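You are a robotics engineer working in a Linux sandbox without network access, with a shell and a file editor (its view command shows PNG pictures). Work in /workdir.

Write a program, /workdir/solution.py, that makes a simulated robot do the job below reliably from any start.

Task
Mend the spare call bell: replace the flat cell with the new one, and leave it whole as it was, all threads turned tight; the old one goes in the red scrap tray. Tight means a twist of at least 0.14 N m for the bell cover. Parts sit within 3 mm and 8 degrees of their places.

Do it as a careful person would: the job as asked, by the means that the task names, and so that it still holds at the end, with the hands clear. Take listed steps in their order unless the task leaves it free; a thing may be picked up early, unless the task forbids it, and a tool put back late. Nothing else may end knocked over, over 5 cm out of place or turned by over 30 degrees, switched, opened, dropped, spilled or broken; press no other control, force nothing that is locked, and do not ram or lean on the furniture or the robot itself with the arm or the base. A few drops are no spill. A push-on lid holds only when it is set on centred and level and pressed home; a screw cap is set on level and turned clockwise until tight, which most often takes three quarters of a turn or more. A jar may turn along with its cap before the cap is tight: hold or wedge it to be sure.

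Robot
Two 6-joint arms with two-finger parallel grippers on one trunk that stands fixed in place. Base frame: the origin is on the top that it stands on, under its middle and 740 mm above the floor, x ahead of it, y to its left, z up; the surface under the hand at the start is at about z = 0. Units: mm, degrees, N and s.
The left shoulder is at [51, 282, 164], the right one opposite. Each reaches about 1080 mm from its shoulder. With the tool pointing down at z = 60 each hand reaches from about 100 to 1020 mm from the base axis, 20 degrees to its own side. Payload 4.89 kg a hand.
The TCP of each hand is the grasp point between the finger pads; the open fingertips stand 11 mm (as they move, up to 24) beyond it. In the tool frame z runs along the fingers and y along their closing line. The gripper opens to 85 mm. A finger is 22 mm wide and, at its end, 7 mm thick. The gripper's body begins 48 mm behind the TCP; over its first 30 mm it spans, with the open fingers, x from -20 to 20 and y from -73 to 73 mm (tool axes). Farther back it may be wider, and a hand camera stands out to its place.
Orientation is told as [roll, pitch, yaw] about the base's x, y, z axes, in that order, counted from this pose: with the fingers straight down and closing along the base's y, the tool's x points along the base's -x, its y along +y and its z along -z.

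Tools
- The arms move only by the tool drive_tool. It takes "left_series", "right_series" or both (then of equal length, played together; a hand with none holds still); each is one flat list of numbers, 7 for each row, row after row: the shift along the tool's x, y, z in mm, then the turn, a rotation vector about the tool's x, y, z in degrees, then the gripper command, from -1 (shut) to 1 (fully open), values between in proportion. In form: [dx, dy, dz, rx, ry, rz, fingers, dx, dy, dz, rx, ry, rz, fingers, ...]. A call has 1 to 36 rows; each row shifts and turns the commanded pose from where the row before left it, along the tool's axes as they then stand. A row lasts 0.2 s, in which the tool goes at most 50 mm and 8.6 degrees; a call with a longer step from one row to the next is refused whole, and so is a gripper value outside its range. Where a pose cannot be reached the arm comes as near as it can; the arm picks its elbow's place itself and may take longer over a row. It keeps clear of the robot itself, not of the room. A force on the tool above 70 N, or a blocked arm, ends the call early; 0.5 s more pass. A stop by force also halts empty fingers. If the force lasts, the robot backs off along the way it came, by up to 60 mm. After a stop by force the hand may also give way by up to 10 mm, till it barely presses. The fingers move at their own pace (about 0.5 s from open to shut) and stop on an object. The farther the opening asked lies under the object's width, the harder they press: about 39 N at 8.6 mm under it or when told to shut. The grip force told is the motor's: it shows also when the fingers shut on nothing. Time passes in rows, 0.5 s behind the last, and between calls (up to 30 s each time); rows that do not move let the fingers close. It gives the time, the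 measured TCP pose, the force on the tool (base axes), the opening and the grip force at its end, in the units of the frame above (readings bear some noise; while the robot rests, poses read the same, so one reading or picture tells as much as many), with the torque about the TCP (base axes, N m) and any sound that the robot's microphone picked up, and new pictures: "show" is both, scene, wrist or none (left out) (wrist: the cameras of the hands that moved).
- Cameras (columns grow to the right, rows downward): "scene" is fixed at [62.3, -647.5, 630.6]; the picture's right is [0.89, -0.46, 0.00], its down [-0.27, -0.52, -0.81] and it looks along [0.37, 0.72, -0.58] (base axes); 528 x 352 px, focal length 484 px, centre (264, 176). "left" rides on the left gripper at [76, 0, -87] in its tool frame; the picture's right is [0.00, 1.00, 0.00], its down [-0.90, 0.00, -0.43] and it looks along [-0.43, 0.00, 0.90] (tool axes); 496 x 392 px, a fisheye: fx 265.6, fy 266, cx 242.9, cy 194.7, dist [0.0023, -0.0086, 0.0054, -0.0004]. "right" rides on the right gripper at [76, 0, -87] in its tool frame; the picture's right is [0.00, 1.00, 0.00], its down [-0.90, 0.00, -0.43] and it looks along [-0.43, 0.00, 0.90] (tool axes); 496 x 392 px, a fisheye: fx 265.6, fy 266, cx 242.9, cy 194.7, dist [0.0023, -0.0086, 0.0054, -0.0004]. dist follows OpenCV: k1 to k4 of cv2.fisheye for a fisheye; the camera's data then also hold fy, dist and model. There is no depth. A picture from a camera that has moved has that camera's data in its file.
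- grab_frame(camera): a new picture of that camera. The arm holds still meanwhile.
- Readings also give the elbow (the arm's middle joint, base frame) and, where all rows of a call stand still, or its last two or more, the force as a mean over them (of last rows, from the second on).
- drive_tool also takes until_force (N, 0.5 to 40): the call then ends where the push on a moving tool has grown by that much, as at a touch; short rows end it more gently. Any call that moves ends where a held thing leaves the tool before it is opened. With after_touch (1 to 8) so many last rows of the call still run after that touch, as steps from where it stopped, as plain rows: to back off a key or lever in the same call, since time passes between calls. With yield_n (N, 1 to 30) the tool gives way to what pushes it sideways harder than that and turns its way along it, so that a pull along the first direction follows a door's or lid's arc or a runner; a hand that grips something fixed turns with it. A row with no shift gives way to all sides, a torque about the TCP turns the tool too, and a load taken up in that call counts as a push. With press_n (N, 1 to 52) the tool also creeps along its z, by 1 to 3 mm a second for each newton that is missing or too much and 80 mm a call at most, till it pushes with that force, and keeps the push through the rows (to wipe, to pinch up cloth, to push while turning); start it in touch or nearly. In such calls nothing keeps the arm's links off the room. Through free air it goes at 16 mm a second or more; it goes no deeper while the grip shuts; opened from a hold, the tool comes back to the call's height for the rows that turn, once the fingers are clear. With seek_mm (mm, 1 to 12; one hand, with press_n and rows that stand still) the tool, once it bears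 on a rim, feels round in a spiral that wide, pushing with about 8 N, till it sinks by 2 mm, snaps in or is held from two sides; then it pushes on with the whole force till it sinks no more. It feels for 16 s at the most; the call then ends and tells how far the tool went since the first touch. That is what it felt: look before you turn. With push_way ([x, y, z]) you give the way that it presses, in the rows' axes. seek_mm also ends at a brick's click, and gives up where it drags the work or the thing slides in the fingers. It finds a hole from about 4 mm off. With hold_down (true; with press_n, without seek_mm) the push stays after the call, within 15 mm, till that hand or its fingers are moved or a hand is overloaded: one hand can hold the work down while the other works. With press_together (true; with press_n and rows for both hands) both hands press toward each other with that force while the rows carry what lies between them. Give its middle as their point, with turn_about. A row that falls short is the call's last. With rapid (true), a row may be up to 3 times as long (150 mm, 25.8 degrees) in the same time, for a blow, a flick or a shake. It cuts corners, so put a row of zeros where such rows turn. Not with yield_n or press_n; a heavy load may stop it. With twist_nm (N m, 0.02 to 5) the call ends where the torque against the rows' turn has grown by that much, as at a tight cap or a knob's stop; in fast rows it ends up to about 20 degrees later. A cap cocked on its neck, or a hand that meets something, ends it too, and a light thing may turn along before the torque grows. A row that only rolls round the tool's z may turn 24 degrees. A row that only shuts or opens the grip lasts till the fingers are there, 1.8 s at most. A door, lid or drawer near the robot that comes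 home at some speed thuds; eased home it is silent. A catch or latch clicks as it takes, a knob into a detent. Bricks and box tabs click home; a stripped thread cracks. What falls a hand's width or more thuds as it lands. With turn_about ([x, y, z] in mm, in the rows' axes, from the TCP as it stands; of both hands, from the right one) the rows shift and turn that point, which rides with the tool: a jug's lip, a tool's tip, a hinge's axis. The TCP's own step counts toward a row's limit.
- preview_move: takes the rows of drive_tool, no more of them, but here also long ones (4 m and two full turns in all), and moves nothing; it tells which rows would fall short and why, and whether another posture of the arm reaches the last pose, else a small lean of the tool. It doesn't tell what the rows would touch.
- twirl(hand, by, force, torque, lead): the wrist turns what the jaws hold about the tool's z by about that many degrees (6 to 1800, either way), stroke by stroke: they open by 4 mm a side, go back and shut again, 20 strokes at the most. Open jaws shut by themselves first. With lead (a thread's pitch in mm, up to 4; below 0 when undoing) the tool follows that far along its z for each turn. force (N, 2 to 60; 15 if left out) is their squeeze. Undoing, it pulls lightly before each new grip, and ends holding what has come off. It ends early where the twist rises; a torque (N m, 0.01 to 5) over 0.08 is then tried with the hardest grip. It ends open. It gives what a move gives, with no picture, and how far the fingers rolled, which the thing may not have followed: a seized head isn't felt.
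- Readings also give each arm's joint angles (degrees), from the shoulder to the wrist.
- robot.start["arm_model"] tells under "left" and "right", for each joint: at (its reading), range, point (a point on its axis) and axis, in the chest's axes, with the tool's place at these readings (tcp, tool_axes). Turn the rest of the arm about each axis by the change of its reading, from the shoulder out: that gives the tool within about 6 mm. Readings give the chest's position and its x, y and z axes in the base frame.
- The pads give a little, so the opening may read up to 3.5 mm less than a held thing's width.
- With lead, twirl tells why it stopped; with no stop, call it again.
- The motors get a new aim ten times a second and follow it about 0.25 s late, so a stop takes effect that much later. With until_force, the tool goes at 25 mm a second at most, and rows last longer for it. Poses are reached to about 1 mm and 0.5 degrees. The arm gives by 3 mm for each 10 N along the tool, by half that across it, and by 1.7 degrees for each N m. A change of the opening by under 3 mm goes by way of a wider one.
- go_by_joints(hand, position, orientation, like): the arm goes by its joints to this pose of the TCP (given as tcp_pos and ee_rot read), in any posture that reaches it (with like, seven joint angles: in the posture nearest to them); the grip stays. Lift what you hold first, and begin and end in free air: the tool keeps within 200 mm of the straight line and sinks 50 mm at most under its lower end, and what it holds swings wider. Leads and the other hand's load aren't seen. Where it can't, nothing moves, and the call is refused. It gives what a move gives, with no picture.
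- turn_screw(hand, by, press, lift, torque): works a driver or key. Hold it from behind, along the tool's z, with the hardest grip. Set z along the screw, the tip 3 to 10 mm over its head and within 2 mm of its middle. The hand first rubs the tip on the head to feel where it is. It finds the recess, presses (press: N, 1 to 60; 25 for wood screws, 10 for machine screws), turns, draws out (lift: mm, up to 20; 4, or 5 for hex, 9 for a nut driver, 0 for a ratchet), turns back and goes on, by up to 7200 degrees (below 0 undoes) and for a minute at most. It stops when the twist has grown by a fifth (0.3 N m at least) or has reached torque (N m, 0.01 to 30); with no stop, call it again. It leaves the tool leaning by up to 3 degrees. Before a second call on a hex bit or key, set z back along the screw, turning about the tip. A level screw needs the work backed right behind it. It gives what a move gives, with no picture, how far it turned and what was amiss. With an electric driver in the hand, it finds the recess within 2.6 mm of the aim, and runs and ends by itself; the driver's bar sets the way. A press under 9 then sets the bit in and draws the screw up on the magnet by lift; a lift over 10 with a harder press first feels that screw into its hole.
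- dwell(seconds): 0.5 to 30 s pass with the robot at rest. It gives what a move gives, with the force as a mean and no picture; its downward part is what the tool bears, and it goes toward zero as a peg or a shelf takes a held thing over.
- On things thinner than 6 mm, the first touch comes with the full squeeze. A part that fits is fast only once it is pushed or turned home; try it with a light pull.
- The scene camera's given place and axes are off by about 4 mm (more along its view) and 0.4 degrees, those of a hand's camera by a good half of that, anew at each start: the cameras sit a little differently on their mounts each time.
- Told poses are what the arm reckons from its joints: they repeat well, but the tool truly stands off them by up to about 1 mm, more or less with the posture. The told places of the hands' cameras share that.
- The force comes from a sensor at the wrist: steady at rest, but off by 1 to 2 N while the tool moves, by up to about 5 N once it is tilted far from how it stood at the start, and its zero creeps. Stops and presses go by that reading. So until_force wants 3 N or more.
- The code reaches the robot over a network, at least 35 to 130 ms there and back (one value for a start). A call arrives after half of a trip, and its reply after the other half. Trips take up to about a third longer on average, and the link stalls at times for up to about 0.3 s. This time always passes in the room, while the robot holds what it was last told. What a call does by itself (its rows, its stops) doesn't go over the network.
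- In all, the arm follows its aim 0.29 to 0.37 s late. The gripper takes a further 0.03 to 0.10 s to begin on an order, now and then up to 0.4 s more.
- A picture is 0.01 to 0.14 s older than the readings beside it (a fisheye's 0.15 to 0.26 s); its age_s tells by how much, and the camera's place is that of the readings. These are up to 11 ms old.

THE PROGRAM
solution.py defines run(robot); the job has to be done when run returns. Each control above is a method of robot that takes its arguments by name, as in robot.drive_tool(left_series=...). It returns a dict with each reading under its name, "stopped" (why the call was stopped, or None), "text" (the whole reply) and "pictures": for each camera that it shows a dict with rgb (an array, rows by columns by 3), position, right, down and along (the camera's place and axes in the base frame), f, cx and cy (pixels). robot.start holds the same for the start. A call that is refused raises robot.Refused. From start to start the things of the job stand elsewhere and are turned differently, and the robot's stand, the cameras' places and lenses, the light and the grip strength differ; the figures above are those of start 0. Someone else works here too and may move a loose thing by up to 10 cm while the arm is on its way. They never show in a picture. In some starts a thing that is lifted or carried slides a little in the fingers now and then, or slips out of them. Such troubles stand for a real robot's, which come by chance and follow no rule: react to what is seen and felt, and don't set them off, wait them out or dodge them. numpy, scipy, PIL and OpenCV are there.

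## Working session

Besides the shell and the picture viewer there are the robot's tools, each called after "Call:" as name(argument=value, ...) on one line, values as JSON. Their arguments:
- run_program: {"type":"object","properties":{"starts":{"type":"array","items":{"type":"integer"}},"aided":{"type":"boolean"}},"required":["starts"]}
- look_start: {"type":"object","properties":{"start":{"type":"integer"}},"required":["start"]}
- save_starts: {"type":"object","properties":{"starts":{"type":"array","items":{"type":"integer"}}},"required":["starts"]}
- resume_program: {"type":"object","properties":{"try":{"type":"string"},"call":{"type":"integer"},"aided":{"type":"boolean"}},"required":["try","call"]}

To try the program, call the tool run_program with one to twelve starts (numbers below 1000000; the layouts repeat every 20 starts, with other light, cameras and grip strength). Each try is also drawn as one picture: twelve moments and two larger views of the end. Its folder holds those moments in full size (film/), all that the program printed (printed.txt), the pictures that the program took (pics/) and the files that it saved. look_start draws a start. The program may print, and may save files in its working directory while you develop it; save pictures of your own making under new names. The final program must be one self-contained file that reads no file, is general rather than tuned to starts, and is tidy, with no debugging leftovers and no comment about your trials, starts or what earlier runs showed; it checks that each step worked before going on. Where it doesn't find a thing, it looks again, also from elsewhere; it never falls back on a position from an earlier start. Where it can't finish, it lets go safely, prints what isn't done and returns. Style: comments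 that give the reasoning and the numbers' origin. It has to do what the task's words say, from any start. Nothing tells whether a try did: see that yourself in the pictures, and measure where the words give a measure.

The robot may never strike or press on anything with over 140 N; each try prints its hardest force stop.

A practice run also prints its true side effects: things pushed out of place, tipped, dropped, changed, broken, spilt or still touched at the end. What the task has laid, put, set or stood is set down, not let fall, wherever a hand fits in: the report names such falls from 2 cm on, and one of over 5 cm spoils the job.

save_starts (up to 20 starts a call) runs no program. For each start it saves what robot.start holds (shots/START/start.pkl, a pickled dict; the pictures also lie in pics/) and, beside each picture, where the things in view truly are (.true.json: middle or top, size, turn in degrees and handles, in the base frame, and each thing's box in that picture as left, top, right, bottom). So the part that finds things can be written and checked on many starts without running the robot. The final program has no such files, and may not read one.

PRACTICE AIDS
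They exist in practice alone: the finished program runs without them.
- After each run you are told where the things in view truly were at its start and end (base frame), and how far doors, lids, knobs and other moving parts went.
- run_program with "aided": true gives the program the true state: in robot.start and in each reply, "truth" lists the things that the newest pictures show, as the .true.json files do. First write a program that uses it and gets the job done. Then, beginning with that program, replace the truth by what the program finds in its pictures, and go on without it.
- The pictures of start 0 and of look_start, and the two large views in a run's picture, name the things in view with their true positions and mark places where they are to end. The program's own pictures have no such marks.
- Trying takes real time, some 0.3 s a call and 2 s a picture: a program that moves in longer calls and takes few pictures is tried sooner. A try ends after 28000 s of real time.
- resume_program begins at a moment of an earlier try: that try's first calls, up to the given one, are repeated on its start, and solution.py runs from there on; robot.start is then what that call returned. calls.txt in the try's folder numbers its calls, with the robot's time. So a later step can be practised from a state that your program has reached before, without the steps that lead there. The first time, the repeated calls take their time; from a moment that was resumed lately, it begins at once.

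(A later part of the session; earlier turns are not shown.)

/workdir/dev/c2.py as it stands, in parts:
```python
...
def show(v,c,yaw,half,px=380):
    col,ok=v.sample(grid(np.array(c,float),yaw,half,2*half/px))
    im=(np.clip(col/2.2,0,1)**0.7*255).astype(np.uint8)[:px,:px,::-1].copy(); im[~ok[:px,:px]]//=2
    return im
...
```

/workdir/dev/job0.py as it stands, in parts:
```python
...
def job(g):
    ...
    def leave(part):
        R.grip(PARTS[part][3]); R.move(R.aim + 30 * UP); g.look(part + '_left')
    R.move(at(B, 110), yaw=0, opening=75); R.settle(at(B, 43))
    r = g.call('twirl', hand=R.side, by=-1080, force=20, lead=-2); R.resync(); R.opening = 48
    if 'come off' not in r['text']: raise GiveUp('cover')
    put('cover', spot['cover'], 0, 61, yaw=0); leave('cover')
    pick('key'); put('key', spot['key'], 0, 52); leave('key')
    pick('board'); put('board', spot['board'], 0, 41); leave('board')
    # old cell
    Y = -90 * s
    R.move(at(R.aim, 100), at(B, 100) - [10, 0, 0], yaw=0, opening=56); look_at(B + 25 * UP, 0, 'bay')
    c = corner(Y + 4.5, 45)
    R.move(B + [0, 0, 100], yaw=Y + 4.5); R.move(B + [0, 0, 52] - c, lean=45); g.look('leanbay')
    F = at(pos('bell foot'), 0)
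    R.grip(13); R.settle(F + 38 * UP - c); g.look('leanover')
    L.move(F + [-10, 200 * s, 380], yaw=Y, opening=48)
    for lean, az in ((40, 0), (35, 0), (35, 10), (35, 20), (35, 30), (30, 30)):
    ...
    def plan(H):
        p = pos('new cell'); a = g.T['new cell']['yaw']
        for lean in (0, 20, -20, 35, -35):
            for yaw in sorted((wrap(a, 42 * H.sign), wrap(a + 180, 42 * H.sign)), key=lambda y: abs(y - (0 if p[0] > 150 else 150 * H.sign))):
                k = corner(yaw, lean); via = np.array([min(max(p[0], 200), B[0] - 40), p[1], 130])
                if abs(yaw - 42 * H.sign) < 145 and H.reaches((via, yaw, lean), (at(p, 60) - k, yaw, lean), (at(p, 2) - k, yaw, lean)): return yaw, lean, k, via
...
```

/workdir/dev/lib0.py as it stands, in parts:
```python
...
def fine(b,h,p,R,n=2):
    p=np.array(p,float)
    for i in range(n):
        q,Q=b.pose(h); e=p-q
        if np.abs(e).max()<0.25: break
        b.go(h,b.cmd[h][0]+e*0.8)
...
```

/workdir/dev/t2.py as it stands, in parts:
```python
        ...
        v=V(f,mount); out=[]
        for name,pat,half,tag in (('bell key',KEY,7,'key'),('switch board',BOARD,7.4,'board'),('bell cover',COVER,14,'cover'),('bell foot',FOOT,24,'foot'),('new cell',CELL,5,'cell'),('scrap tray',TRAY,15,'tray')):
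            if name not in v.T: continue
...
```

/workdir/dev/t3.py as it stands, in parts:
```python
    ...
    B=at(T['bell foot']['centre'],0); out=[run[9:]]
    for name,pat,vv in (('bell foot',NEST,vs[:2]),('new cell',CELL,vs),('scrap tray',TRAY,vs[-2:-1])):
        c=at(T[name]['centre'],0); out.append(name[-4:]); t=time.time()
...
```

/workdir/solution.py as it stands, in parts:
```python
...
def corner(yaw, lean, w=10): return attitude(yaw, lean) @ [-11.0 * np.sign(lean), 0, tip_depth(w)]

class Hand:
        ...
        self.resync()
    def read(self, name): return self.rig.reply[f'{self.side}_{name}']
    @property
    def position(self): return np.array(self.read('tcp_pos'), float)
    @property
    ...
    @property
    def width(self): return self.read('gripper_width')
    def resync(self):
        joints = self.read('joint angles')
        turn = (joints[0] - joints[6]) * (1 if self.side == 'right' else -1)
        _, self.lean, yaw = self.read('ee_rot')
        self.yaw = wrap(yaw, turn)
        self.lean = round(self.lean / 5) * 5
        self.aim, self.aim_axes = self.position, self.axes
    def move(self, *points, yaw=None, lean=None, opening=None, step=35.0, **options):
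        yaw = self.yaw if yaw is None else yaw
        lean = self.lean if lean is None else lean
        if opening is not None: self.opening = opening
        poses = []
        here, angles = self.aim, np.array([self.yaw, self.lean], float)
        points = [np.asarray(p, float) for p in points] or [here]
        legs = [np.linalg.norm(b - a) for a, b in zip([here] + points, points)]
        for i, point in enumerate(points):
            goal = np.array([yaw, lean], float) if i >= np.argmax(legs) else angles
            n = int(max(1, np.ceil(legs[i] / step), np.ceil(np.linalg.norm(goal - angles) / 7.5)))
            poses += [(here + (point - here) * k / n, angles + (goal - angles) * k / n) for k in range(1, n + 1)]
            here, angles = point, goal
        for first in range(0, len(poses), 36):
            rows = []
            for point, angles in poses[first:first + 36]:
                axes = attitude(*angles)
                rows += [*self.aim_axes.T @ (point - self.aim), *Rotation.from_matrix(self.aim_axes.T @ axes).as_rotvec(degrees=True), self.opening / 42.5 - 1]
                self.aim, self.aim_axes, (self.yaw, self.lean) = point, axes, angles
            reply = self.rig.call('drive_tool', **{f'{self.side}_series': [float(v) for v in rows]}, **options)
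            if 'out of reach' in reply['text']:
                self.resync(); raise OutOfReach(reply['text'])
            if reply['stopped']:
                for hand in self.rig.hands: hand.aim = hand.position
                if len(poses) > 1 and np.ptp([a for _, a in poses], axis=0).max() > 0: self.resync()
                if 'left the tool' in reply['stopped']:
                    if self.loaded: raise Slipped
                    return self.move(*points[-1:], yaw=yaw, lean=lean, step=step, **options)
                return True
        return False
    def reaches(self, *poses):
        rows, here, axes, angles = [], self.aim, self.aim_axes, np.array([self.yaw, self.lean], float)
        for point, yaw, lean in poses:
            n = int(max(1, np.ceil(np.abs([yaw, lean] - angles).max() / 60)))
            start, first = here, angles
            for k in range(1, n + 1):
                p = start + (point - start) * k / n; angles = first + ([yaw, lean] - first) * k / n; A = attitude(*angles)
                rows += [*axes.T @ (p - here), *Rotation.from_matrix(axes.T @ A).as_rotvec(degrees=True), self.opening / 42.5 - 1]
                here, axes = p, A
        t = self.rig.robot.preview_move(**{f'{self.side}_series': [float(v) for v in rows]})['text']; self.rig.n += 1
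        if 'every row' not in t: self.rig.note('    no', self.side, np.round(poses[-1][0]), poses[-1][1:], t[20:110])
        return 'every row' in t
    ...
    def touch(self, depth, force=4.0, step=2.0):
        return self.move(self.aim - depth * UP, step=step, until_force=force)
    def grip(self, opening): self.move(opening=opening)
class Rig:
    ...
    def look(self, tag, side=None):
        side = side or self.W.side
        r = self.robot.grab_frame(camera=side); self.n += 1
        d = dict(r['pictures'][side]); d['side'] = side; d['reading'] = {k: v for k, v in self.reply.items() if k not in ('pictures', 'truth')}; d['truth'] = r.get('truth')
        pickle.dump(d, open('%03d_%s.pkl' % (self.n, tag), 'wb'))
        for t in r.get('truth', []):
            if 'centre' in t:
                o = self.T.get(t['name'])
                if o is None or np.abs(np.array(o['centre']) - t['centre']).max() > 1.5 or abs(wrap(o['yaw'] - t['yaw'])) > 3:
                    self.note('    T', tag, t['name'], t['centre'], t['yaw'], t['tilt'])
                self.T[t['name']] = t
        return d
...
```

```bash
cd /workdir && cat > dev/main.py <<'E'
"""Replace the cell of the call bell.

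The bell stands loosely in a blue nest. From the bottom up it is a black foot with the cell in
a clip, a switch board on two pins, a key, and a cover that screws onto the foot. The program
lays the new cell ready, takes the three upper parts off, pulls the old cell and lays it in
the red tray, clips the new one in, and builds the bell up again.

Each step looks at how things stand, acts if they are not yet as they should be, and looks
again. So the same code checks the work and mends a slip or follows a thing that was moved.

Units are mm, degrees and N, in the base frame. The sizes and colours of the things were
measured in hand-camera pictures, their heights by touch; the robot's figures are from its
description.
"""
import re
from functools import lru_cache
from itertools import product
from typing import NamedTuple

import cv2
import numpy as np
from scipy.optimize import least_squares
from scipy.spatial.transform import Rotation

UP = np.array([0.0, 0.0, 1.0])


class Mishap(Exception):
    """An action did not work out; the step may look again and have another go."""


# ------------------------------------------------------------------------------ geometry

def heading(yaw):
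    return np.array([np.cos(np.radians(yaw)), np.sin(np.radians(yaw)), 0.0])


def wrap(angle, middle=0.0, period=360.0):
    """The angle plus that number of periods which brings it nearest to middle."""
    return (angle - middle + period / 2) % period - period / 2 + middle


def at(point, z):
    return np.array([point[0], point[1], z], float)


def apart(a, b):
    """Distance seen from above."""
    return np.linalg.norm((np.asarray(a) - b)[..., :2], axis=-1)


def grid(centre, yaw, count, step):
    """A level square of points, count steps to each side of centre."""
    offsets = np.arange(-count, count + 1) * step
    return (centre + offsets[:, None, None] * heading(yaw)
            + offsets[None, :, None] * heading(yaw + 90))


def attitude(yaw, lean, roll=0.0):
    """The tool's axes as columns. With a lean above 0 the tips swing to the camera's side."""
    turn = Rotation.from_euler('xyz', [roll, lean, yaw], degrees=True)
    return turn.as_matrix() @ np.diag([-1.0, 1.0, -1.0])


def tip_depth(opening):
    """How far the fingertips stand beyond the TCP; they move on an arc, from 24 to 11 mm."""
    return np.interp(opening, [0, 20, 45, 57, 65, 85], [24.5, 24.5, 22.1, 19.8, 17.8, 11.1])


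class Pose(NamedTuple):
    point: np.ndarray
    yaw: float = 0.0
    lean: float = 0.0

    @property
    def axes(self):
        return attitude(self.yaw, self.lean)

    def shifted(self, shift):
        return self._replace(point=self.point + shift)

    def raised(self, height):
        return self.shifted(height * UP)


def tip_offset(yaw, lean, opening=10):
    """From the TCP to the fingers' lowest point: leaning, a corner of the 22 mm wide tips."""
    side = np.sign(lean) if abs(lean) > 5 else 0
    return attitude(yaw, lean) @ [-11.0 * side, 0.0, tip_depth(opening)]


def tips_at(point, yaw, lean, opening=10):
    return Pose(point - tip_offset(yaw, lean, opening), yaw, lean)


def gripper_outline(pose, opening):
    """Points just outside the fingertips, links, body and camera, to test for room."""
    tip, half = tip_depth(opening), opening / 2
    corners = [(13, half + 1, tip), (0, half + 5, tip), (13, half + 9, tip), (15, half + 16, 0),
               (18, 62, -28), (25, 78, -48), (25, 78, -78), (45, 45, -125)]
    points = [(i * x, j * y, z) for x, y, z in corners for i in (-1, 1) for j in (-1, 1)]
    points += product((70, 105), (-28, 28), (-65, -105))
    return pose.point + np.array(points, float) @ pose.axes.T


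# ------------------------------------------------------------------------------ seeing

# Colours are given as shares of the table's, which takes out brightness and colour cast.
GREY, BLACK, STEEL = (1, 1, 1), (0.35, 0.3, 0.35), (1.15, 1, 1.15)
RED, BLUE, GREEN, YELLOW = (1.3, 0.4, 0.4), (0.6, 0.65, 1.2), (0.3, 0.65, 0.45), (1.4, 1, 0.7)
TRAY_RED = (0.95, 0.35, 0.35)


def box(length, width, colour, x=0, y=0):
    return x, y, length / 2, width / 2, colour


def disc(radius, colour, x=0, y=0):
    return x, y, radius, None, colour


class Pattern(NamedTuple):
    """A thing's look from above: shapes painted in order; the colour None means 'anything'."""
    height: float      # of the painted plane over the thing's underside
    symmetry: float    # the turn after which it looks the same, 0 if round
    detail: float      # search step, fine enough for its smallest telling mark
    light: float       # weight of brightness beside hue; 0 makes it blind to shadows
    sure: float        # score that a true match in a close look exceeds
    shapes: tuple

    def features(self, colour):
        red, green, blue = np.moveaxis(colour, -1, 0)
        brightness = self.light * (red + green + blue) / 3
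        return np.dstack([brightness, red - green, blue - green]).astype(np.float32)

    @lru_cache(None)
    def drawn(self, step):
        """The weighted zero-mean template, its weights and its variance."""
        size = max(max(abs(x), abs(y)) + max(a, b or 0) for x, y, a, b, _ in self.shapes)
        u, v, _ = np.moveaxis(grid(np.zeros(3), 0, int(size / step) + 1, step), -1, 0)
        paint = np.zeros(u.shape + (4,))
        for x, y, a, b, colour in self.shapes:
            if b is None:
                inside = a - np.hypot(u - x, v - y)
            else:
                inside = np.minimum(a - abs(u - x), b - abs(v - y))
            share = np.clip(inside / step + 0.5, 0, 1)[..., None]
            paint += share * (([*colour, 1] if colour else 0) - paint)
        weight = (paint[..., 3] / paint[..., 3].sum()).astype(np.float32)
        template = self.features(paint[..., :3] / np.maximum(paint[..., 3:], 1e-6))
        template -= np.tensordot(weight, template, 2)
        weighted = template * weight[..., None]
        return weighted, weight, float((weighted * template).sum())


NEST = Pattern(16, 90, 3, 0, 0.5, (box(120, 120, GREY), box(96, 96, BLUE), box(56, 56, GREY)))
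# The foot is told by its two red plus marks; its yaw points to them.
FOOT = Pattern(20, 360, 1.5, 0, 0.6, (
    *(disc(6.5, BLACK, x, y) for x in (-21, 21) for y in (-21, 21)),
    *(disc(5, RED, 21, y) for y in (-21, 21))))
# In the tray the old cell's red end vanishes, and only its grey body shows.
CELL_IN_TRAY = Pattern(5, 180, 1.5, 0.3, 0.58, (box(30, 20, TRAY_RED), box(20, 10, STEEL)))


def cell_pattern(body):
    """A cell's yaw points to its red plus end."""
    return Pattern(5, 360, 1.5, 0, 0.66,
                   (box(38, 20, GREY), box(27.5, 10, body), box(7, 10, RED, 10.25)))


class Thing(NamedTuple):
    """Something loose that has to be found, and how it is handled."""
    name: str
    pattern: Pattern
    tall: float = 0
    seat: float = 0      # height of its underside in the bell
    grip: float = 0      # TCP over its underside, so that the tips stay 2 to 5 mm above that
    width: float = 0     # across the grip
    opening: float = 0   # of the fingers on their way to it
    room: float = 0      # radius of bare table for it and the open fingers


COVER = Thing('cover', Pattern(28, 0, 1.5, 1, 0.62, (
    disc(21.5, (0.8, 0.8, 0.8)), disc(19.2, (1.4, 1.3, 1.4)), disc(14.3, BLACK), disc(10, None))),
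    tall=28, seat=20, grip=23, width=57, opening=75, room=48)
KEY = Thing('key', Pattern(14, 0, 1, 0.5, 0.62, (
    disc(12.5, BLACK), disc(8.5, YELLOW), disc(6.7, BLACK))),
    tall=14, seat=42, grip=28.7, width=29, opening=45, room=33)
# The board is held by its switch block, which stands too high to belong to the pattern.
BOARD = Thing('switch board', Pattern(1.6, 180, 1, 0, 0.55, (
    box(40, 40, GREY), box(32, 32, GREEN), box(16, 16, None),
    *(disc(2, GREY, 12 * s, 12 * s) for s in (-1, 1)),
    *(box(5, 7, GREY, 11.5 * s, -8 * s) for s in (-1, 1)),
    *(box(11, 2, (1, 0.85, 0.45), 0, 12 * s) for s in (-1, 1)))),
    tall=15, seat=32, grip=28.5, width=12, opening=24, room=30)
NEW_CELL = Thing('new cell', cell_pattern(BLUE),
                 tall=10, seat=19.5, width=10, opening=22, room=32)
OLD_CELL = NEW_CELL._replace(name='old cell', pattern=cell_pattern(STEEL))
TRAY = Thing('tray', Pattern(20, 180, 4, 0, 0.62, (box(124, 104, GREY), box(100, 80, TRAY_RED))),
             tall=30)


class Match(NamedTuple):
    score: float
    place: np.ndarray   # the middle of the underside
    yaw: float


def best(matches):
    return max(matches, key=lambda match: match.score)


class View:
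    """A hand camera's picture, with the means to find things in it."""

    def __init__(self, picture, opening, mount):
        self.picture = picture
        self.correct(mount)
        rgb = cv2.GaussianBlur(picture['rgb'].astype(np.float32), (0, 0), 0.6)
        # The gripper fills the picture from row 214 down, but for the gap between the
        # fingers; the corners lie outside the lens's circle.
        rows, columns = np.indices(rgb.shape[:2])
        across, down = columns - picture['cx'], rows - picture['cy']
        gap = (np.abs(across) < 0.9 * opening - 2) & (rows < 330)
        clear = ((rows < 214) | gap) & (np.hypot(across, down) < 280)
        # The table is the commonest colour near grey-green: close in on that hue.
        smooth = cv2.blur(rgb, (5, 5)) + 1
        hue, table = np.log(smooth[..., ::2] / smooth[..., 1:2]), np.array([-0.11, -0.19])
        for reach in (0.13, 0.07, 0.05):
            off = np.where(clear, np.linalg.norm(hue - table, axis=-1), np.inf)
            near = off <= max(reach, off.min())
            table = np.median(hue[near], axis=0)
        level = np.median(smooth[near, 1])
        self.colour = (rgb / level / np.exp([table[0], 0, table[1]])).astype(np.float32)
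        # Paper and steel, the nearest other hues, lie twice this far off.
        self.bare = ((off < 0.085) & (smooth[..., 1] > 0.4 * level)).astype(np.float32)

    def correct(self, mount):
        """Apply the camera's error on its mount: a shift and a turn in its own axes."""
        told = np.array([self.picture[name] for name in ('right', 'down', 'along')], float)
        self.position = np.array(self.picture['position'], float) + mount[:3] @ told
        self.axes = Rotation.from_rotvec(mount[3:], degrees=True).as_matrix() @ told

    def pixel(self, points):
        """OpenCV's fisheye model."""
        lens = self.picture
        x, y, z = np.moveaxis((points - self.position) @ self.axes.T, -1, 0)
        radius = np.hypot(x, y) + 1e-9
        angle = np.arctan2(radius, z)
        scale = angle * np.polyval([*lens['dist'][::-1], 1], angle ** 2) / radius
        return np.stack([lens['cx'] + lens['f'] * x * scale,
                         lens['cy'] + lens['fy'] * y * scale], axis=-1)

    def sample(self, image, points):
        return cv2.remap(image, self.pixel(points).astype(np.float32), None, cv2.INTER_LINEAR)

    def shows_free(self, points):
        """A point is empty if the camera sees bare table through it."""
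        return self.sample(self.bare, points) > 0.5

    def match(self, pattern, centre, yaw, reach, step, on_table=False):
        """The best normalised correlation at one yaw, on the picture laid flat."""
        def weigh(values, weights):
            return cv2.matchTemplate(np.ascontiguousarray(values), weights, cv2.TM_CCORR)

        template, weight, variance = pattern.drawn(step)
        margin = int(np.ceil(reach / step))
        plane = grid(centre + pattern.height * UP, yaw, len(weight) // 2 + margin, step)
        image = pattern.features(self.sample(self.colour, plane))
        spread = weigh((image ** 2).sum(-1), weight)
        spread -= sum(weigh(image[..., k], weight) ** 2 for k in range(3))
        # The added twentieth keeps faint likenesses in plain areas from scoring.
        scores = weigh(image, template) / np.sqrt(variance * (abs(spread) + 0.05 * variance))
        places = grid(centre, yaw, margin, step)
        if on_table:  # The leaflet shows the same things in print, but not amid bare table.
            scores *= cv2.blur(self.sample(self.bare, places), (round(90 / step),) * 2) > 0.35
        index = np.unravel_index(np.argmax(scores), scores.shape)
        return Match(float(scores[index]), places[index], yaw)

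    def find(self, pattern, centre, reach, yaw=0.0, swing=180.0, on_table=False):
        """Search within reach of centre and within swing of yaw, from coarse to fine."""
        swing = min(swing, pattern.symmetry / 2)
        found, turn, step = Match(0.0, np.asarray(centre, float), yaw), 12.0, pattern.detail
        for _ in range(4):
            count = int(np.ceil(swing / turn))
            found = best(self.match(pattern, found.place, found.yaw + k * turn, reach, step,
                                    on_table) for k in range(-count, count + 1))
            swing, turn = min(swing, turn * 2 / 3), turn / 3
            reach, step, on_table = 1.5 * step, step / 2, False
        return found


def calibrate(views, guess):
    """The camera's error on its mount, and the bell's axis, from views of the key's ring.

    The board's holes and the cell's clip leave about 1 mm, less than the camera is off.
    Turning the hand over one mark brings that error out, as it turns along with the hand.
    """
    top = KEY.seat + KEY.pattern.height
    marks = [(view, view.find(KEY.pattern, at(guess, KEY.seat), 12)) for view in views]
    seen = [(view, view.pixel(at(mark.place, top))) for view, mark in marks if mark.score > 0.5]
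    if len(seen) < 6:
        raise Mishap('the key is not to be seen on the bell')

    def misses(unknown):
        # Each in its own spread: the told error of the mount, and 0.4 px for a mark.
        terms = [unknown[:3] / [2, 2, 4], unknown[3:6] / 0.25]
        for view, pixel in seen:
            view.correct(unknown[:6])
            terms.append((view.pixel(at(unknown[6:], top)) - pixel) / 0.4)
        return np.concatenate(terms)

    fit = least_squares(misses, np.r_[np.zeros(6), guess[:2]], loss='soft_l1', f_scale=2)
    if np.median(np.abs(fit.fun[6:])) > 2:
        raise Mishap('the views of the bell do not agree')
    for view in views:
        view.correct(fit.x[:6])
    return fit.x[:6], at(fit.x[6:], 0)


# ------------------------------------------------------------------------------ moving

class Rig:
    """The robot, its latest readings and its two hands."""

    def __init__(self, robot):
        self.robot, self.reply = robot, robot.start
        self.hands = Hand(self, 'left'), Hand(self, 'right')

    def call(self, name, **arguments):
        try:
            self.reply = getattr(self.robot, name)(**arguments)
        except self.robot.Refused as refusal:
            raise Mishap(f'{name} was refused: {refusal}')
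        return self.reply


class Hand:
    """One hand, moved by absolute poses; it keeps count of the pose that it last commanded."""

    def __init__(self, rig, side):
        self.rig, self.side = rig, side
        self.sign = 1 if side == 'right' else -1
        self.mount = np.zeros(6)
        self.opening = 85.0
        self.load = None        # the thing in the fingers,
        self.load_width = 0.0   # their gap when they took it,
        self.refuge = None      # and a pose in which it can be set down safely
        self.resync()

    def read(self, name):
        return self.rig.reply[f'{self.side}_{name}']

    @property
    def point(self):
        return np.array(self.read('tcp_pos'), float)

    @property
    def width(self):
        return self.read('gripper_width')

    @property
    def tips(self):
        return self.point + tip_offset(self.pose.yaw, self.pose.lean, self.width)

    def resync(self):
        """Take the measured pose for the commanded one, as the robot does after a stop."""
        roll, lean, yaw = self.read('ee_rot')
        joints = self.read('joint angles')
        # The first and last joints tell on which turn of its range the wrist stands.
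        self.pose = Pose(self.point, wrap(yaw, (joints[0] - joints[6]) * self.sign), lean)
        self.axes = attitude(yaw, lean, roll)

    def within_range(self, yaw):
        """The wrist turns from about -100 to 185 degrees (the left one: mirrored)."""
        return wrap(yaw, 42 * self.sign)

    def rows(self, poses, step, turn):
        rows, start, point, axes = [], self.pose, self.pose.point, self.axes
        for goal in poses:
            length = np.linalg.norm(goal.point - start.point)
            swing = np.hypot(goal.yaw - start.yaw, goal.lean - start.lean)
            count = int(np.ceil(max(1, length / step, swing / turn)))
            for k in range(1, count + 1):
                pose = Pose(*(a + (b - a) * k / count for a, b in zip(start, goal)))
                rotation = Rotation.from_matrix(axes.T @ pose.axes).as_rotvec(degrees=True)
                rows.append([*axes.T @ (pose.point - point), *rotation, self.opening / 42.5 - 1])
                point, axes = pose.point, pose.axes
            start = goal
        return np.round(rows, 4)

    def reaches(self, poses):
        series = self.rows(poses, step=2000, turn=60).ravel().tolist()
        try:
            reply = self.rig.robot.preview_move(**{f'{self.side}_series': series})
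        except self.rig.robot.Refused:
            return False
        return 'every row' in reply['text']

    def move(self, *poses, step=35.0, turn=7.5, **options):
        """Go through the poses; True if until_force ended the move at a touch."""
        # A still row at each bend keeps the lagging arm from cutting the corner.
        poses = [pose for pose in poses for _ in range(2)][:-1]
        rows = self.rows(poses, step, turn)
        for first in range(0, len(rows), 36):
            series = rows[first:first + 36].ravel().tolist()
            reply = self.rig.call('drive_tool', **{f'{self.side}_series': series}, **options)
            stop, short = reply['stopped'] or '', 'out of reach' in reply['text']
            lost = self.load and ('left the tool' in stop or self.width < self.load_width - 4)
            if not (stop or short or lost):
                continue
            for hand in self.rig.hands:
                hand.resync()
            if lost:
                raise Mishap(f'the {self.load.name} slipped from the fingers')
            if 'left the tool' in stop:  # Empty fingers only came clear of something.
                return self.move(poses[-1], step=step, turn=turn, **options)
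            if short or 'until_force' not in options:
                raise Mishap(f'the {self.side} hand could not go on: {stop or "out of reach"}')
            return True
        self.pose, self.axes = poses[-1], poses[-1].axes
        return False

    def lift(self, height, step=20.0):
        self.move(self.pose.raised(height), step=step)

    def settle(self, pose):
        """Go to the pose within 0.3 mm; friction in the joints leaves up to 1 mm at first."""
        self.move(pose, step=10)
        for _ in range(4):
            miss = pose.point - self.point
            if np.abs(miss).max() < 0.3:
                break
            self.move(self.pose.shifted(0.8 * miss))

    def touch(self, depth, force=4.0, step=2.0):
        """Feel down by up to depth. 4 N is just over the sensor's error in motion."""
        return self.move(self.pose.raised(-depth), step=step, until_force=force)

    def roll(self, yaw):
        """Turn the upright tool on the spot; such rows may be long, but must be pure."""
        self.move(self.pose._replace(lean=0.0))
        self.move(self.pose._replace(yaw=yaw), turn=16)

    def grip(self, opening):
        self.opening = opening
        self.move(self.pose)

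    def hold(self, thing, width, squeeze, refuge):
        """Shut to squeeze and make sure that something of that width is in the fingers."""
        self.grip(squeeze)
        if abs(self.width - width) > 3:
            raise Mishap(f'the fingers missed the {thing.name}')
        self.load, self.load_width, self.refuge = thing, self.width, refuge

    def release(self, opening):
        self.load = None
        self.grip(opening)

    def look(self):
        """A picture in free air, after a still row: pictures are up to 0.26 s old."""
        self.move(self.pose, show='wrist')
        self.resync()
        return View(self.rig.reply['pictures'][self.side], self.width, self.mount)


# ------------------------------------------------------------------------------ the job

HIGH = 380         # TCP height at which a hand passes over the 265 mm leaflet
OVERVIEW = 260     # TCP height from which the camera takes in the whole work area
HANG = 29          # the most that fingertips or a held thing hang under the TCP
BAY_LEAN = 45      # Only a corner of the fingertips fits between the posts beside the cell.
THREAD_PITCH = 2   # The cover sits on two turns of thread.
TIGHT = 0.24       # N m: well over the 0.14 asked for, as the wrist reads it roughly


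class Job:
    def __init__(self, robot):
        self.rig = Rig(robot)
        self.helper, self.worker = self.rig.hands
        self.bell = None        # the bell's axis on the table
        self.plus = None        # the yaw toward the bay's plus end
        self.views = []         # views from high up, which tell where tall things stand
        self.places = {}        # where each thing that is not held was last known to be
        self.spots = {}         # where on the table each part has its place
        self.seated = set()     # the things that were felt to go home in the bell
        self.tried = []         # grips on a cell that came to nothing

    def steps(self):
        """What is to be done; each step returns True once it sees that it is done."""
        return [
            ('find the bell', self.find_bell),
            ('lay the new cell ready', self.lay_cell_ready),
            ('take the cover off', lambda: self.take_off(COVER)),
            ('take the key off', lambda: self.take_off(KEY)),
            ('take the switch board off', lambda: self.take_off(BOARD)),
            ('put the old cell in the tray', self.scrap_old_cell),
            ('fit the new cell', self.fit_new_cell),
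            ('put the switch board back', lambda: self.put_on(BOARD)),
            ('put the key back', lambda: self.put_on(KEY)),
            ('screw the cover tight', self.screw_cover_on),
        ]

    def achieve(self, step):
        """Repeat a step till it is done: two rounds if all goes well, the rest for mishaps."""
        trouble = 'it did not come right'
        for _ in range(7):
            try:
                if step():
                    return
            except Mishap as mishap:
                trouble = mishap
                self.recover()
        raise Mishap(trouble)

    # ---- getting about

    def route(self, hand, goal):
        """A way to goal that is low, so that nothing can fall far, yet clear of everything.

        Long ways follow a lane between the robot's post and the leaflet behind the bell.
        """
        start = hand.pose
        turn = abs(goal.yaw - start.yaw) + abs(goal.lean - start.lean)
        short = apart(start.point, goal.point) < 70 and turn < 30
        ends = [pose.point if short else np.array([
            np.clip(pose.point[0], min(200, self.bell[0]), self.bell[0]), pose.point[1], 0])
            for pose in (start, goal)]
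        bends = [start.point, *ends, goal.point]
        path = np.concatenate([np.linspace(a, b, 30) for a, b in zip(bends, bends[1:])])
        # The bare foot's pins (36 mm) are higher than the tray and anything set aside.
        tops = [place[2] + thing.tall for thing, place in self.places.items()
                if apart(path, place).min() < 90]
        floor = max([36, *tops]) + 5 + HANG
        first, last = max(start.point[2], floor), max(goal.point[2], floor)
        poses = [start._replace(point=at(point, first)) for point in bends[:2]]
        poses += [goal._replace(point=at(point, last)) for point in bends[2:]] + [goal]
        return [pose for before, pose in zip([start] + poses, poses)
                if pose is goal or np.linalg.norm(pose.point - before.point) > 0.5
                or pose[1:] != before[1:]]

    def travel(self, hand, goal):
        hand.move(*self.route(hand, goal), step=25 if hand.load else 35)

    def park(self, hand):
        """Take a hand out to its own side, out of the other's way."""
        if hand.pose.point[2] < HIGH - 10 and self.bell is not None:
            self.travel(hand, Pose(at(self.bell, OVERVIEW) - [20, 0, 0]))
        hand.move(hand.pose._replace(point=at(hand.pose.point, HIGH)),
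                  Pose(np.array([380.0, -450 * hand.sign, HIGH])))

    def hand_over(self, old, new):
        self.park(old)
        new.move(Pose(at(self.bell, HIGH) - [20, 0, 0]))

    def crowding(self, pose, opening, fresh=None):
        """How many points of the gripper's outline are not known to be in empty space."""
        points = gripper_outline(pose, opening)[None]
        height = points[..., 2]
        # Low things come and go, so for them only a fresh view counts.
        free = (height > 35) & np.any([view.shows_free(points) for view in self.views], axis=0)
        free |= (height > 58) & (apart(points, self.bell) < 65)
        if fresh:
            free |= fresh.shows_free(points)
        return np.count_nonzero(~free)

    def choose(self, hand, options, opening, fresh=None):
        """The reachable pose with least cost plus crowding, from (cost, pose) pairs."""
        ranked = sorted(options, key=lambda o: o[0] + self.crowding(o[1], opening, fresh))
        for _, pose in ranked[:30]:
            if hand.reaches(self.route(hand, pose)):
                return pose
        raise Mishap(f'the {hand.side} hand cannot reach the place')

    # ---- finding things

    def survey(self, hand, point, lean):
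        hand.move(Pose(np.array([point[0], point[1] * hand.sign, HIGH], float), 0, lean))
        self.views.append(hand.look())
        return self.views[-1].find(NEST, np.array([330.0, 0, 0]), 350)

    def overview(self, yaw=0):
        self.travel(self.worker, Pose(at(self.bell, OVERVIEW) - [20, 0, 0], yaw))
        return self.worker.look()

    def find_bell(self):
        """Find the nest, pick the working hand, and calibrate its camera on the bell."""
        left, right = self.rig.hands
        self.views = []
        self.park(left)
        right.move(right.pose._replace(point=at(right.pose.point, HIGH)))
        # The leaning view looks back to the robot's own foot.
        stations = [((250, -60), 28), ((300, -20), 0)]
        nest = best([self.survey(right, *station) for station in stations])
        for point in ((450, -250), (450, 150)):
            if nest.score < NEST.sure:
                nest = self.survey(right, point, 0)
        if nest.score < NEST.sure:
            raise Mishap('the blue nest is not to be seen')
        self.bell = nest.place
        # The working hand leans out to its own side, which it can do only across the middle.
        self.worker, self.helper = (right, left) if self.bell[1] > -10 else (left, right)
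        if self.worker is left:
            self.park(right)
            for station in stations[::-1]:
                self.survey(left, *station)
        hand = self.worker
        self.places = {thing: at(self.bell, thing.seat) for thing in (COVER, KEY, BOARD, OLD_CELL)}

        high = [self.overview(yaw) for yaw in (-90, 0, 90)]
        close = []
        for height, ahead, yaws in ((115, 50, (90, 0, -90)), (85, 0, (-90, 0, 90))):
            for yaw in yaws:
                hand.move(Pose(at(self.bell, height) + ahead * heading(yaw), yaw))
                close.append(hand.look())
        hand.mount, self.bell = calibrate(high + close, self.bell)
        self.views += high + close
        # The plus marks peep out from under the cover on one of the nest's four sides.
        self.plus = max((nest.yaw + turn for turn in (0, 90, 180, 270)), key=lambda yaw: sum(
            view.match(FOOT, self.bell, yaw, 4, 1.0).score for view in close[:3]))
        for thing in (NEW_CELL, TRAY):
            self.places[thing] = best(self.scan(view, thing) for view in self.views[:-6]).place
        return True

    def scan(self, view, thing):
        """The likeliest place of a thing anywhere around the bell."""
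        return view.find(thing.pattern, self.bell, 330, on_table=thing is not TRAY)

    def resting(self, thing, point):
        """The point at the height of what lies under it: seat, nest frame, nest base, table."""
        out = max(abs((point - self.bell) @ heading(self.plus + turn)) for turn in (0, 90))
        return at(point, thing.seat if out < 20 else 20 if out < 40 else 12 if out < 48 else 0)

    def look_at(self, thing, place):
        """A close look, with the thing in the upper part of the picture, clear of the fingers."""
        hand = self.worker
        spot = np.array([50.0, 0, 70]) * (2 if thing is TRAY else 1)
        usual = hand.pose if hand.load else Pose(place)
        options = []
        for turn, lean in product(range(0, 360, 45), (0, 25, 45)):
            yaw = hand.within_range(turn)
            point = place + thing.pattern.height * UP - attitude(yaw, lean) @ spot
            cost = abs(yaw - usual.yaw) / 45 + abs(lean - usual.lean) / 15
            options.append((cost, Pose(at(point, max(point[2], 85)), yaw, lean)))
        self.travel(hand, self.choose(hand, options, hand.opening))
        return hand.look()

    def guesses(self, thing):
        """Where to look: the last known place, then the likeliest ones in fresh overviews."""
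        yield self.places[thing]
        views = [self.overview(yaw) for yaw in (0, -90, 90)]
        self.travel(self.worker, Pose(np.array([250, -60 * self.worker.sign, HIGH], float), 0, 28))
        views.append(self.worker.look())
        matches = sorted((self.scan(view, thing) for view in views), key=lambda m: -m.score)
        for i, match in enumerate(matches):
            if match.score > 0.45 and all(apart(match.place, m.place) > 20 for m in matches[:i]):
                yield match.place
        yield self.bell

    def recognise(self, view, thing, place, reach):
        match = view.find(thing.pattern, place, reach)
        if thing in (NEW_CELL, OLD_CELL):  # They differ only in the colour of their bodies.
            other = OLD_CELL if thing is NEW_CELL else NEW_CELL
            if view.find(other.pattern, match.place, 1.5, match.yaw, 0).score > match.score:
                return None
        return match if match.score > thing.pattern.sure else None

    def locate(self, thing):
        """Find a thing afresh, from right above it; gives the match and that view."""
        for place in self.guesses(thing):
            for _ in range(3):
                place = self.resting(thing, place)
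                view = self.look_at(thing, place)
                match = self.recognise(view, thing, place, 45)
                if not match:
                    break
                level = self.resting(thing, match.place)[2] == place[2]
                if apart(match.place, place) < 15 and level:
                    self.places[thing] = match.place
                    return match, view
                place = match.place
        raise Mishap(f'the {thing.name} is not to be found')

    def see_foot(self, view):
        """The foot has nearly 1 mm and 2 degrees of play in the nest."""
        foot = view.find(FOOT, self.bell, 4, self.plus, 8)
        if foot.score < FOOT.sure or apart(foot.place, self.bell) > 4:
            raise Mishap('the foot is not to be seen in its nest')
        return foot

    def free_spots(self, room):
        """Bare places of that radius on the robot's side of the bell, with their costs."""
        view = self.overview()
        points = grid(self.bell, 0, 60, 4.0)
        bare = cv2.medianBlur(view.shows_free(points).astype(np.uint8), 3)
        spare = cv2.distanceTransform(bare, cv2.DIST_L2, 5) * 4.0 - room
        good = (spare >= 0) & (points[..., 0] < self.bell[0] + 10)
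        if NEW_CELL in self.spots:  # The leaning fingers need more room than the cell.
            good &= apart(points, self.spots[NEW_CELL].point) > room + 20
        costs = (apart(points, self.bell) - 2 * np.minimum(spare, 10)) / 20
        spots = []
        for cost, point in sorted(zip(costs[good], points[good]), key=lambda spot: spot[0]):
            if len(spots) < 30 and all(apart(point, other) > 25 for _, other in spots):
                spots.append((cost, point))
        return spots, view

    # ---- taking and setting down

    def descend(self, hand, pose):
        """Bring the open fingers down round a thing; they stay over whatever they meet."""
        self.travel(hand, pose.raised(25))
        if hand.touch(25, step=4):
            hand.lift(1)
        else:
            hand.settle(pose)

    def take_part(self, part, match, view):
        """Grip a part from above. Gives its yaw against the hand's."""
        hand = self.worker
        first, turn = (match.yaw, 90) if part is BOARD else (0, 45)
        yaws = [hand.within_range(first + k) for k in range(0, 360, turn)]
        options = [(abs(yaw) / 15, Pose(match.place + part.grip * UP, yaw)) for yaw in yaws]
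        pose = self.choose(hand, options, part.opening, view)
        hand.grip(part.opening)
        self.descend(hand, pose)
        if match.place[2] == 0:
            self.spots[part] = pose
        self.hold_part(part)
        return match.yaw - pose.yaw

    def hold_part(self, part):
        # 6 mm under the width gives some 27 N: firm, and short of the full 39 N.
        self.worker.hold(part, part.width, part.width - 6, self.spots[part])
        self.seated.discard(part)
        del self.places[part]

    def set_down(self, hand, pose):
        """Lower what the hand holds till it bears, there or up to 8 mm off, and let go."""
        self.travel(hand, pose.raised(10))
        if not hand.touch(18):
            raise Mishap(f'nothing bears the {hand.load.name}')
        self.let_go(hand, hand.load_width + 10)

    def let_go(self, hand, opening):
        self.places[hand.load] = self.resting(hand.load, hand.tips)
        hand.release(opening)
        hand.lift(25)

    def recover(self):
        """After a mishap: set down what is still held, and get both hands into free air."""
        for hand in (self.helper, self.worker):
            hand.resync()
            load = hand.load
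            if load and hand.width > hand.load_width - 4:
                try:
                    self.set_down(hand, hand.refuge)
                except Mishap:
                    if hand.width > hand.load_width - 4:
                        hand.touch(hand.tips[2] + 5)
            if hand.load:
                self.let_go(hand, min(hand.width + 10, 85))
            elif hand.point[2] < 100:
                hand.grip(min(hand.width + 6, 85))
                hand.lift(25)
        if self.bell is not None and abs(self.helper.point[1]) < 440:
            self.park(self.worker)
            self.park(self.helper)
            self.hand_over(self.helper, self.worker)

    # ---- the three upper parts

    def take_off(self, part):
        match, view = self.locate(part)
        if match.place[2] == 0 and apart(match.place, self.bell) > 70:
            return True
        spots, fresh = self.free_spots(part.room)
        options = [(cost, Pose(at(point, part.grip))) for cost, point in spots]
        self.spots[part] = self.choose(self.worker, options, part.opening, fresh)
        match, view = self.locate(part)
        if part is COVER and apart(match.place, self.bell) < 4:
            self.unscrew(match.place)
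        else:
            self.take_part(part, match, view)
        self.set_down(self.worker, self.spots[part])
        return False

    def unscrew(self, place):
        """Turn the cover off its thread and hold it.

        The strokes are made here, as twirl's trial pull would lift the whole loose bell.
        """
        hand = self.worker
        hand.grip(COVER.opening)
        self.descend(hand, Pose(at(place, COVER.seat + COVER.grip), -81))
        strokes = 5  # of 162 degrees: the thread's two turns and a quarter to spare
        for _ in range(3):
            for _ in range(strokes):
                hand.roll(-81)
                hand.grip(COVER.width - 6)
                hand.roll(81)
                hand.grip(COVER.width + 10)
            # Hold it with the camera on the side of the plus marks.
            hand.roll(float(np.clip(wrap(self.plus + 180), -90, 90)))
            hand.lift(2 * THREAD_PITCH)
            self.hold_part(COVER)
            hand.lift(16, step=4)
            # If the foot came along, its marks seem to have moved by 7 mm.
            foot = hand.look().find(FOOT, self.bell, 12, self.plus, 4)
            if foot.score > 0.45 and apart(foot.place, self.bell) < 3.5:
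                return
            hand.touch(20)
            self.places[COVER] = place
            hand.release(COVER.width + 10)
            hand.settle(hand.pose._replace(point=at(place, COVER.seat + COVER.grip)))
            strokes = 2
        raise Mishap('the cover does not come off')

    def seat(self, part, match, view, height):
        """Take a part and lower it onto the bell, till its underside is felt at that height."""
        hand = self.worker
        foot = self.see_foot(self.look_at(part, at(self.bell, 20)))
        match, view = self.locate(part)
        twist = self.take_part(part, match, view)
        yaw = wrap(foot.yaw - twist, 0, 180) if part is BOARD else 0.0
        over = Pose(at(foot.place, self.top() + 5 + part.grip), yaw)
        self.travel(hand, over)
        hand.settle(over)
        hand.touch(over.point[2] - part.grip - height + 5)
        # Short of its seat a part stands at least 4 mm high, on pins, plunger or key.
        if abs(hand.point[2] - part.grip - height) > 2:
            raise Mishap(f'the {part.name} does not go down on its seat')

    def top(self):
        return max([36] + [place[2] + thing.tall for thing, place in self.places.items()
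                           if apart(place, self.bell) < 30])

    def sits(self, part, match, view):
        """Felt to go home, and seen in its place within half of the 3 mm and 8 degrees."""
        if part not in self.seated:
            return False
        foot = self.see_foot(view)
        turned = abs(wrap(match.yaw - foot.yaw, 0, 180)) if part is BOARD else 0
        return apart(match.place, foot.place) < 1.5 and turned < 4

    def put_on(self, part):
        match, view = self.locate(part)
        if self.sits(part, match, view):
            return True
        self.seat(part, match, view, part.seat)
        self.let_go(self.worker, part.opening)
        self.seated.add(part)
        return False

    def screw_cover_on(self):
        hand = self.worker
        cover, view = self.locate(COVER)
        if COVER in self.seated and self.recognise(view, KEY, at(cover.place, KEY.seat), 2):
            return True
        if cover.place[2] > 0:  # It is on, but askew or not tight: begin again.
            return self.take_off(COVER) and False
        self.seat(COVER, cover, view, COVER.seat + 2 * THREAD_PITCH)
        hand.load, self.places[COVER] = None, at(self.bell, COVER.seat)
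        turned, tight = 0.0, False
        for _ in range(3):
            text = self.rig.call('twirl', hand=hand.side, by=1080, force=20, lead=THREAD_PITCH,
                                 torque=TIGHT)['text']
            hand.resync()
            turned += abs(float(re.search(r'fingers rolled: (\S+)', text).group(1)))
            tight = 'rose to the torque' in text
            if tight:
                break
        hand.grip(COVER.opening)
        hand.lift(40)
        # A cover that binds well before its two turns is cocked, not tight.
        if tight and turned > 540:
            self.seated.add(COVER)
        return False

    # ---- the cells

    @property
    def bay_yaw(self):
        """The worker's yaw along the bay in which it leans out to its own side."""
        return wrap(self.plus, -90 * self.worker.sign, 180)

    def take_cell(self, thing, cell, view):
        """Pick up a cell wherever it lies. Gives the hand, and the cell's yaw against its own."""
        # Best across its middle; beside an obstacle off the middle, or by its two ends;
        # and leaning where an upright hand cannot go.
        grips = [(abs(shift) / 5, turn, shift, 0) for turn in (0, 180) for shift in (0, 7, -7)]
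        grips += [(3 + abs(shift) / 5, turn, shift, 0)
                  for turn in (90, -90) for shift in (0, 6, -6)]
        grips += [(abs(lean) / 8, turn, 0, lean)
                  for turn in (0, 180) for lean in (20, -20, 35, -35)]
        plans = []
        for hand, (cost, turn, shift, lean) in product((self.worker, self.helper), grips):
            width = 28 if turn % 180 else thing.width
            yaw = hand.within_range(cell.yaw - turn)
            pose = tips_at(cell.place + 2 * UP + shift * heading(yaw), yaw, lean, width)
            cost += self.crowding(pose, width + 12, view) + abs(yaw - 42 * hand.sign) / 200
            cost += 6 * (hand is self.helper) + 5 * self.tried.count((turn, shift, lean))
            plans.append((cost, hand, pose, width, (turn, shift, lean)))
        for _, hand, pose, width, grip in sorted(plans, key=lambda plan: plan[0]):
            if hand is self.worker:
                way = self.route(hand, pose)
            else:
                way = [Pose(at(self.bell, OVERVIEW)), pose._replace(point=at(
                    [max(pose.point[0], 200), pose.point[1]], 100)), pose.raised(60), pose]
            if hand.reaches(way):
                break
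        else:
            raise Mishap(f'no hand can reach the {thing.name}')
        if hand is self.helper:
            self.hand_over(self.worker, hand)
        self.tried.append(grip)
        hand.grip(width + 12)
        self.descend(hand, pose)
        hand.hold(thing, width, width - 8, pose)
        self.tried.pop()
        del self.places[thing]
        return hand, grip[0]

    def lay_cell(self, thing, cell, view, spot):
        """Move a cell to the spot, its plus end as nearly the bay's way as the wrist allows."""
        hand, twist = self.take_cell(thing, cell, view)
        lean = round(hand.pose.lean)
        options = [(100 * abs(off), tips_at(at(spot, 2), hand.within_range(
            self.plus - twist + off), lean, hand.width)) for off in range(-150, 181, 30)]
        self.set_down(hand, self.choose(hand, options, hand.width))
        if hand is self.helper:
            self.hand_over(hand, self.worker)

    def lies_ready(self, cell):
        return (NEW_CELL in self.spots and apart(cell.place, self.spots[NEW_CELL].point) < 12
                and abs(wrap(cell.yaw - self.plus)) < 15)

    def lay_cell_ready(self):
        """Lay the new cell where the leaning hand can take it just as it must go into the bay."""
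        if self.lies_ready(self.locate(NEW_CELL)[0]):
            return True
        self.spots.pop(NEW_CELL, None)
        spots, fresh = self.free_spots(NEW_CELL.room)
        options = [(cost, tips_at(at(point, 3), self.bay_yaw, BAY_LEAN)) for cost, point in spots]
        pose = self.choose(self.worker, options, NEW_CELL.opening, fresh)
        self.spots[NEW_CELL] = Pose(at(pose.point + tip_offset(pose.yaw, pose.lean), 0))
        self.lay_cell(NEW_CELL, *self.locate(NEW_CELL), self.spots[NEW_CELL].point)
        return False

    def look_into_bay(self):
        """Leaning, the camera is right over the bay and sees the foot between open fingers."""
        self.worker.grip(56)
        self.travel(self.worker, tips_at(at(self.bell, 52), self.bay_yaw, BAY_LEAN))
        view = self.worker.look()
        return self.see_foot(view), view

    def in_bay(self, cell):
        return apart(cell.place, self.bell) < 5 and abs(wrap(cell.yaw - self.plus, 0, 180)) < 15

    def pull_old_cell(self):
        """Pull the cell from its clip, while the other hand keeps the loose foot down."""
        hand, helper = self.worker, self.helper
        foot, _ = self.look_into_bay()
        yaw = wrap(foot.yaw, self.bay_yaw, 180)
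        # The clip's jaws stand on one diagonal; 4.5 degrees turn the fingers away from them.
        grip = tips_at(at(foot.place, 24), yaw + 4.5, BAY_LEAN)
        hand.grip(13)
        hand.settle(grip.raised(14))

        # The helper comes from the far end, its fingers astride the foot's 49 mm thread ring.
        station = Pose(at(foot.place, HIGH) + [-10, 200 * hand.sign, 0], yaw)
        helper.opening = 48
        helper.move(station)
        for lean, swing in ((40, 0), (35, 0), (35, 10), (35, 20), (35, 30), (30, 30)):
            over = tips_at(at(foot.place, 30), yaw - swing * hand.sign, -lean, 48)
            back = over.shifted(-150 * over.axes[:, 2])
            if helper.reaches([back, over, over.raised(-16)]):
                break
        else:
            self.park(helper)
            raise Mishap('the other hand cannot reach the foot')
        try:
            helper.move(back, over)
            if not (hand.touch(20) and helper.touch(16)) or hand.tips[2] > 26:
                raise Mishap('the fingers do not get down beside the old cell')
            # The arms give 3 mm for 10 N: some 15 N each, against the clip's 5 N.
            helper.lift(-5)
            hand.lift(-4.5)
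            hand.hold(OLD_CELL, OLD_CELL.width, 0, grip)
            del self.places[OLD_CELL]
            hand.lift(22, step=5)
        finally:
            helper.grip(60)  # or it would draw the foot up by the ring
            helper.move(over, back, station)
            self.park(helper)

    def scrap_old_cell(self):
        hand = self.worker
        tray, view = self.locate(TRAY)
        if view.find(CELL_IN_TRAY, at(tray.place, 4), 40).score > CELL_IN_TRAY.sure:
            self.places.pop(OLD_CELL, None)
            return True
        cell, view = self.locate(OLD_CELL)
        if self.in_bay(cell):
            self.pull_old_cell()
        elif self.take_cell(OLD_CELL, cell, view)[0] is not hand:
            self.set_down(self.helper, tips_at(at(self.spots[NEW_CELL].point, 2), 0, 0))
            self.hand_over(self.helper, hand)
            return False
        held = hand.pose
        tray, _ = self.locate(TRAY)
        # Along the tray's length, with the cell as level as the arm can manage there.
        options = [(abs(lean - held.lean) / 5 + abs(yaw - held.yaw) / 45,
                    tips_at(at(tray.place, 6), yaw, lean))
                   for yaw in hand.within_range(tray.yaw + np.array([0, 180]))
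                   for lean in (45, 35, 25, 15, 0)]
        self.travel(hand, self.choose(hand, options, hand.width).raised(12))
        if not hand.touch(20) or hand.tips[2] > 14:
            raise Mishap('the old cell does not get to the floor of the tray')
        self.let_go(hand, 15)
        return False

    def fit_new_cell(self):
        hand = self.worker
        cell, view = self.locate(NEW_CELL)
        if self.in_bay(cell) and abs(wrap(cell.yaw - self.plus)) < 15:
            if NEW_CELL in self.seated and apart(cell.place, self.see_foot(view).place) < 1.5:
                return True
            self.press_cell_home()
            return False
        if not self.lies_ready(cell):
            self.achieve(self.lay_cell_ready)
        foot, _ = self.look_into_bay()

        hand.grip(NEW_CELL.opening + 2)
        self.travel(hand, tips_at(at(self.places[NEW_CELL], 30), self.bay_yaw, BAY_LEAN))
        cell = self.recognise(hand.look(), NEW_CELL, self.places[NEW_CELL], 8)
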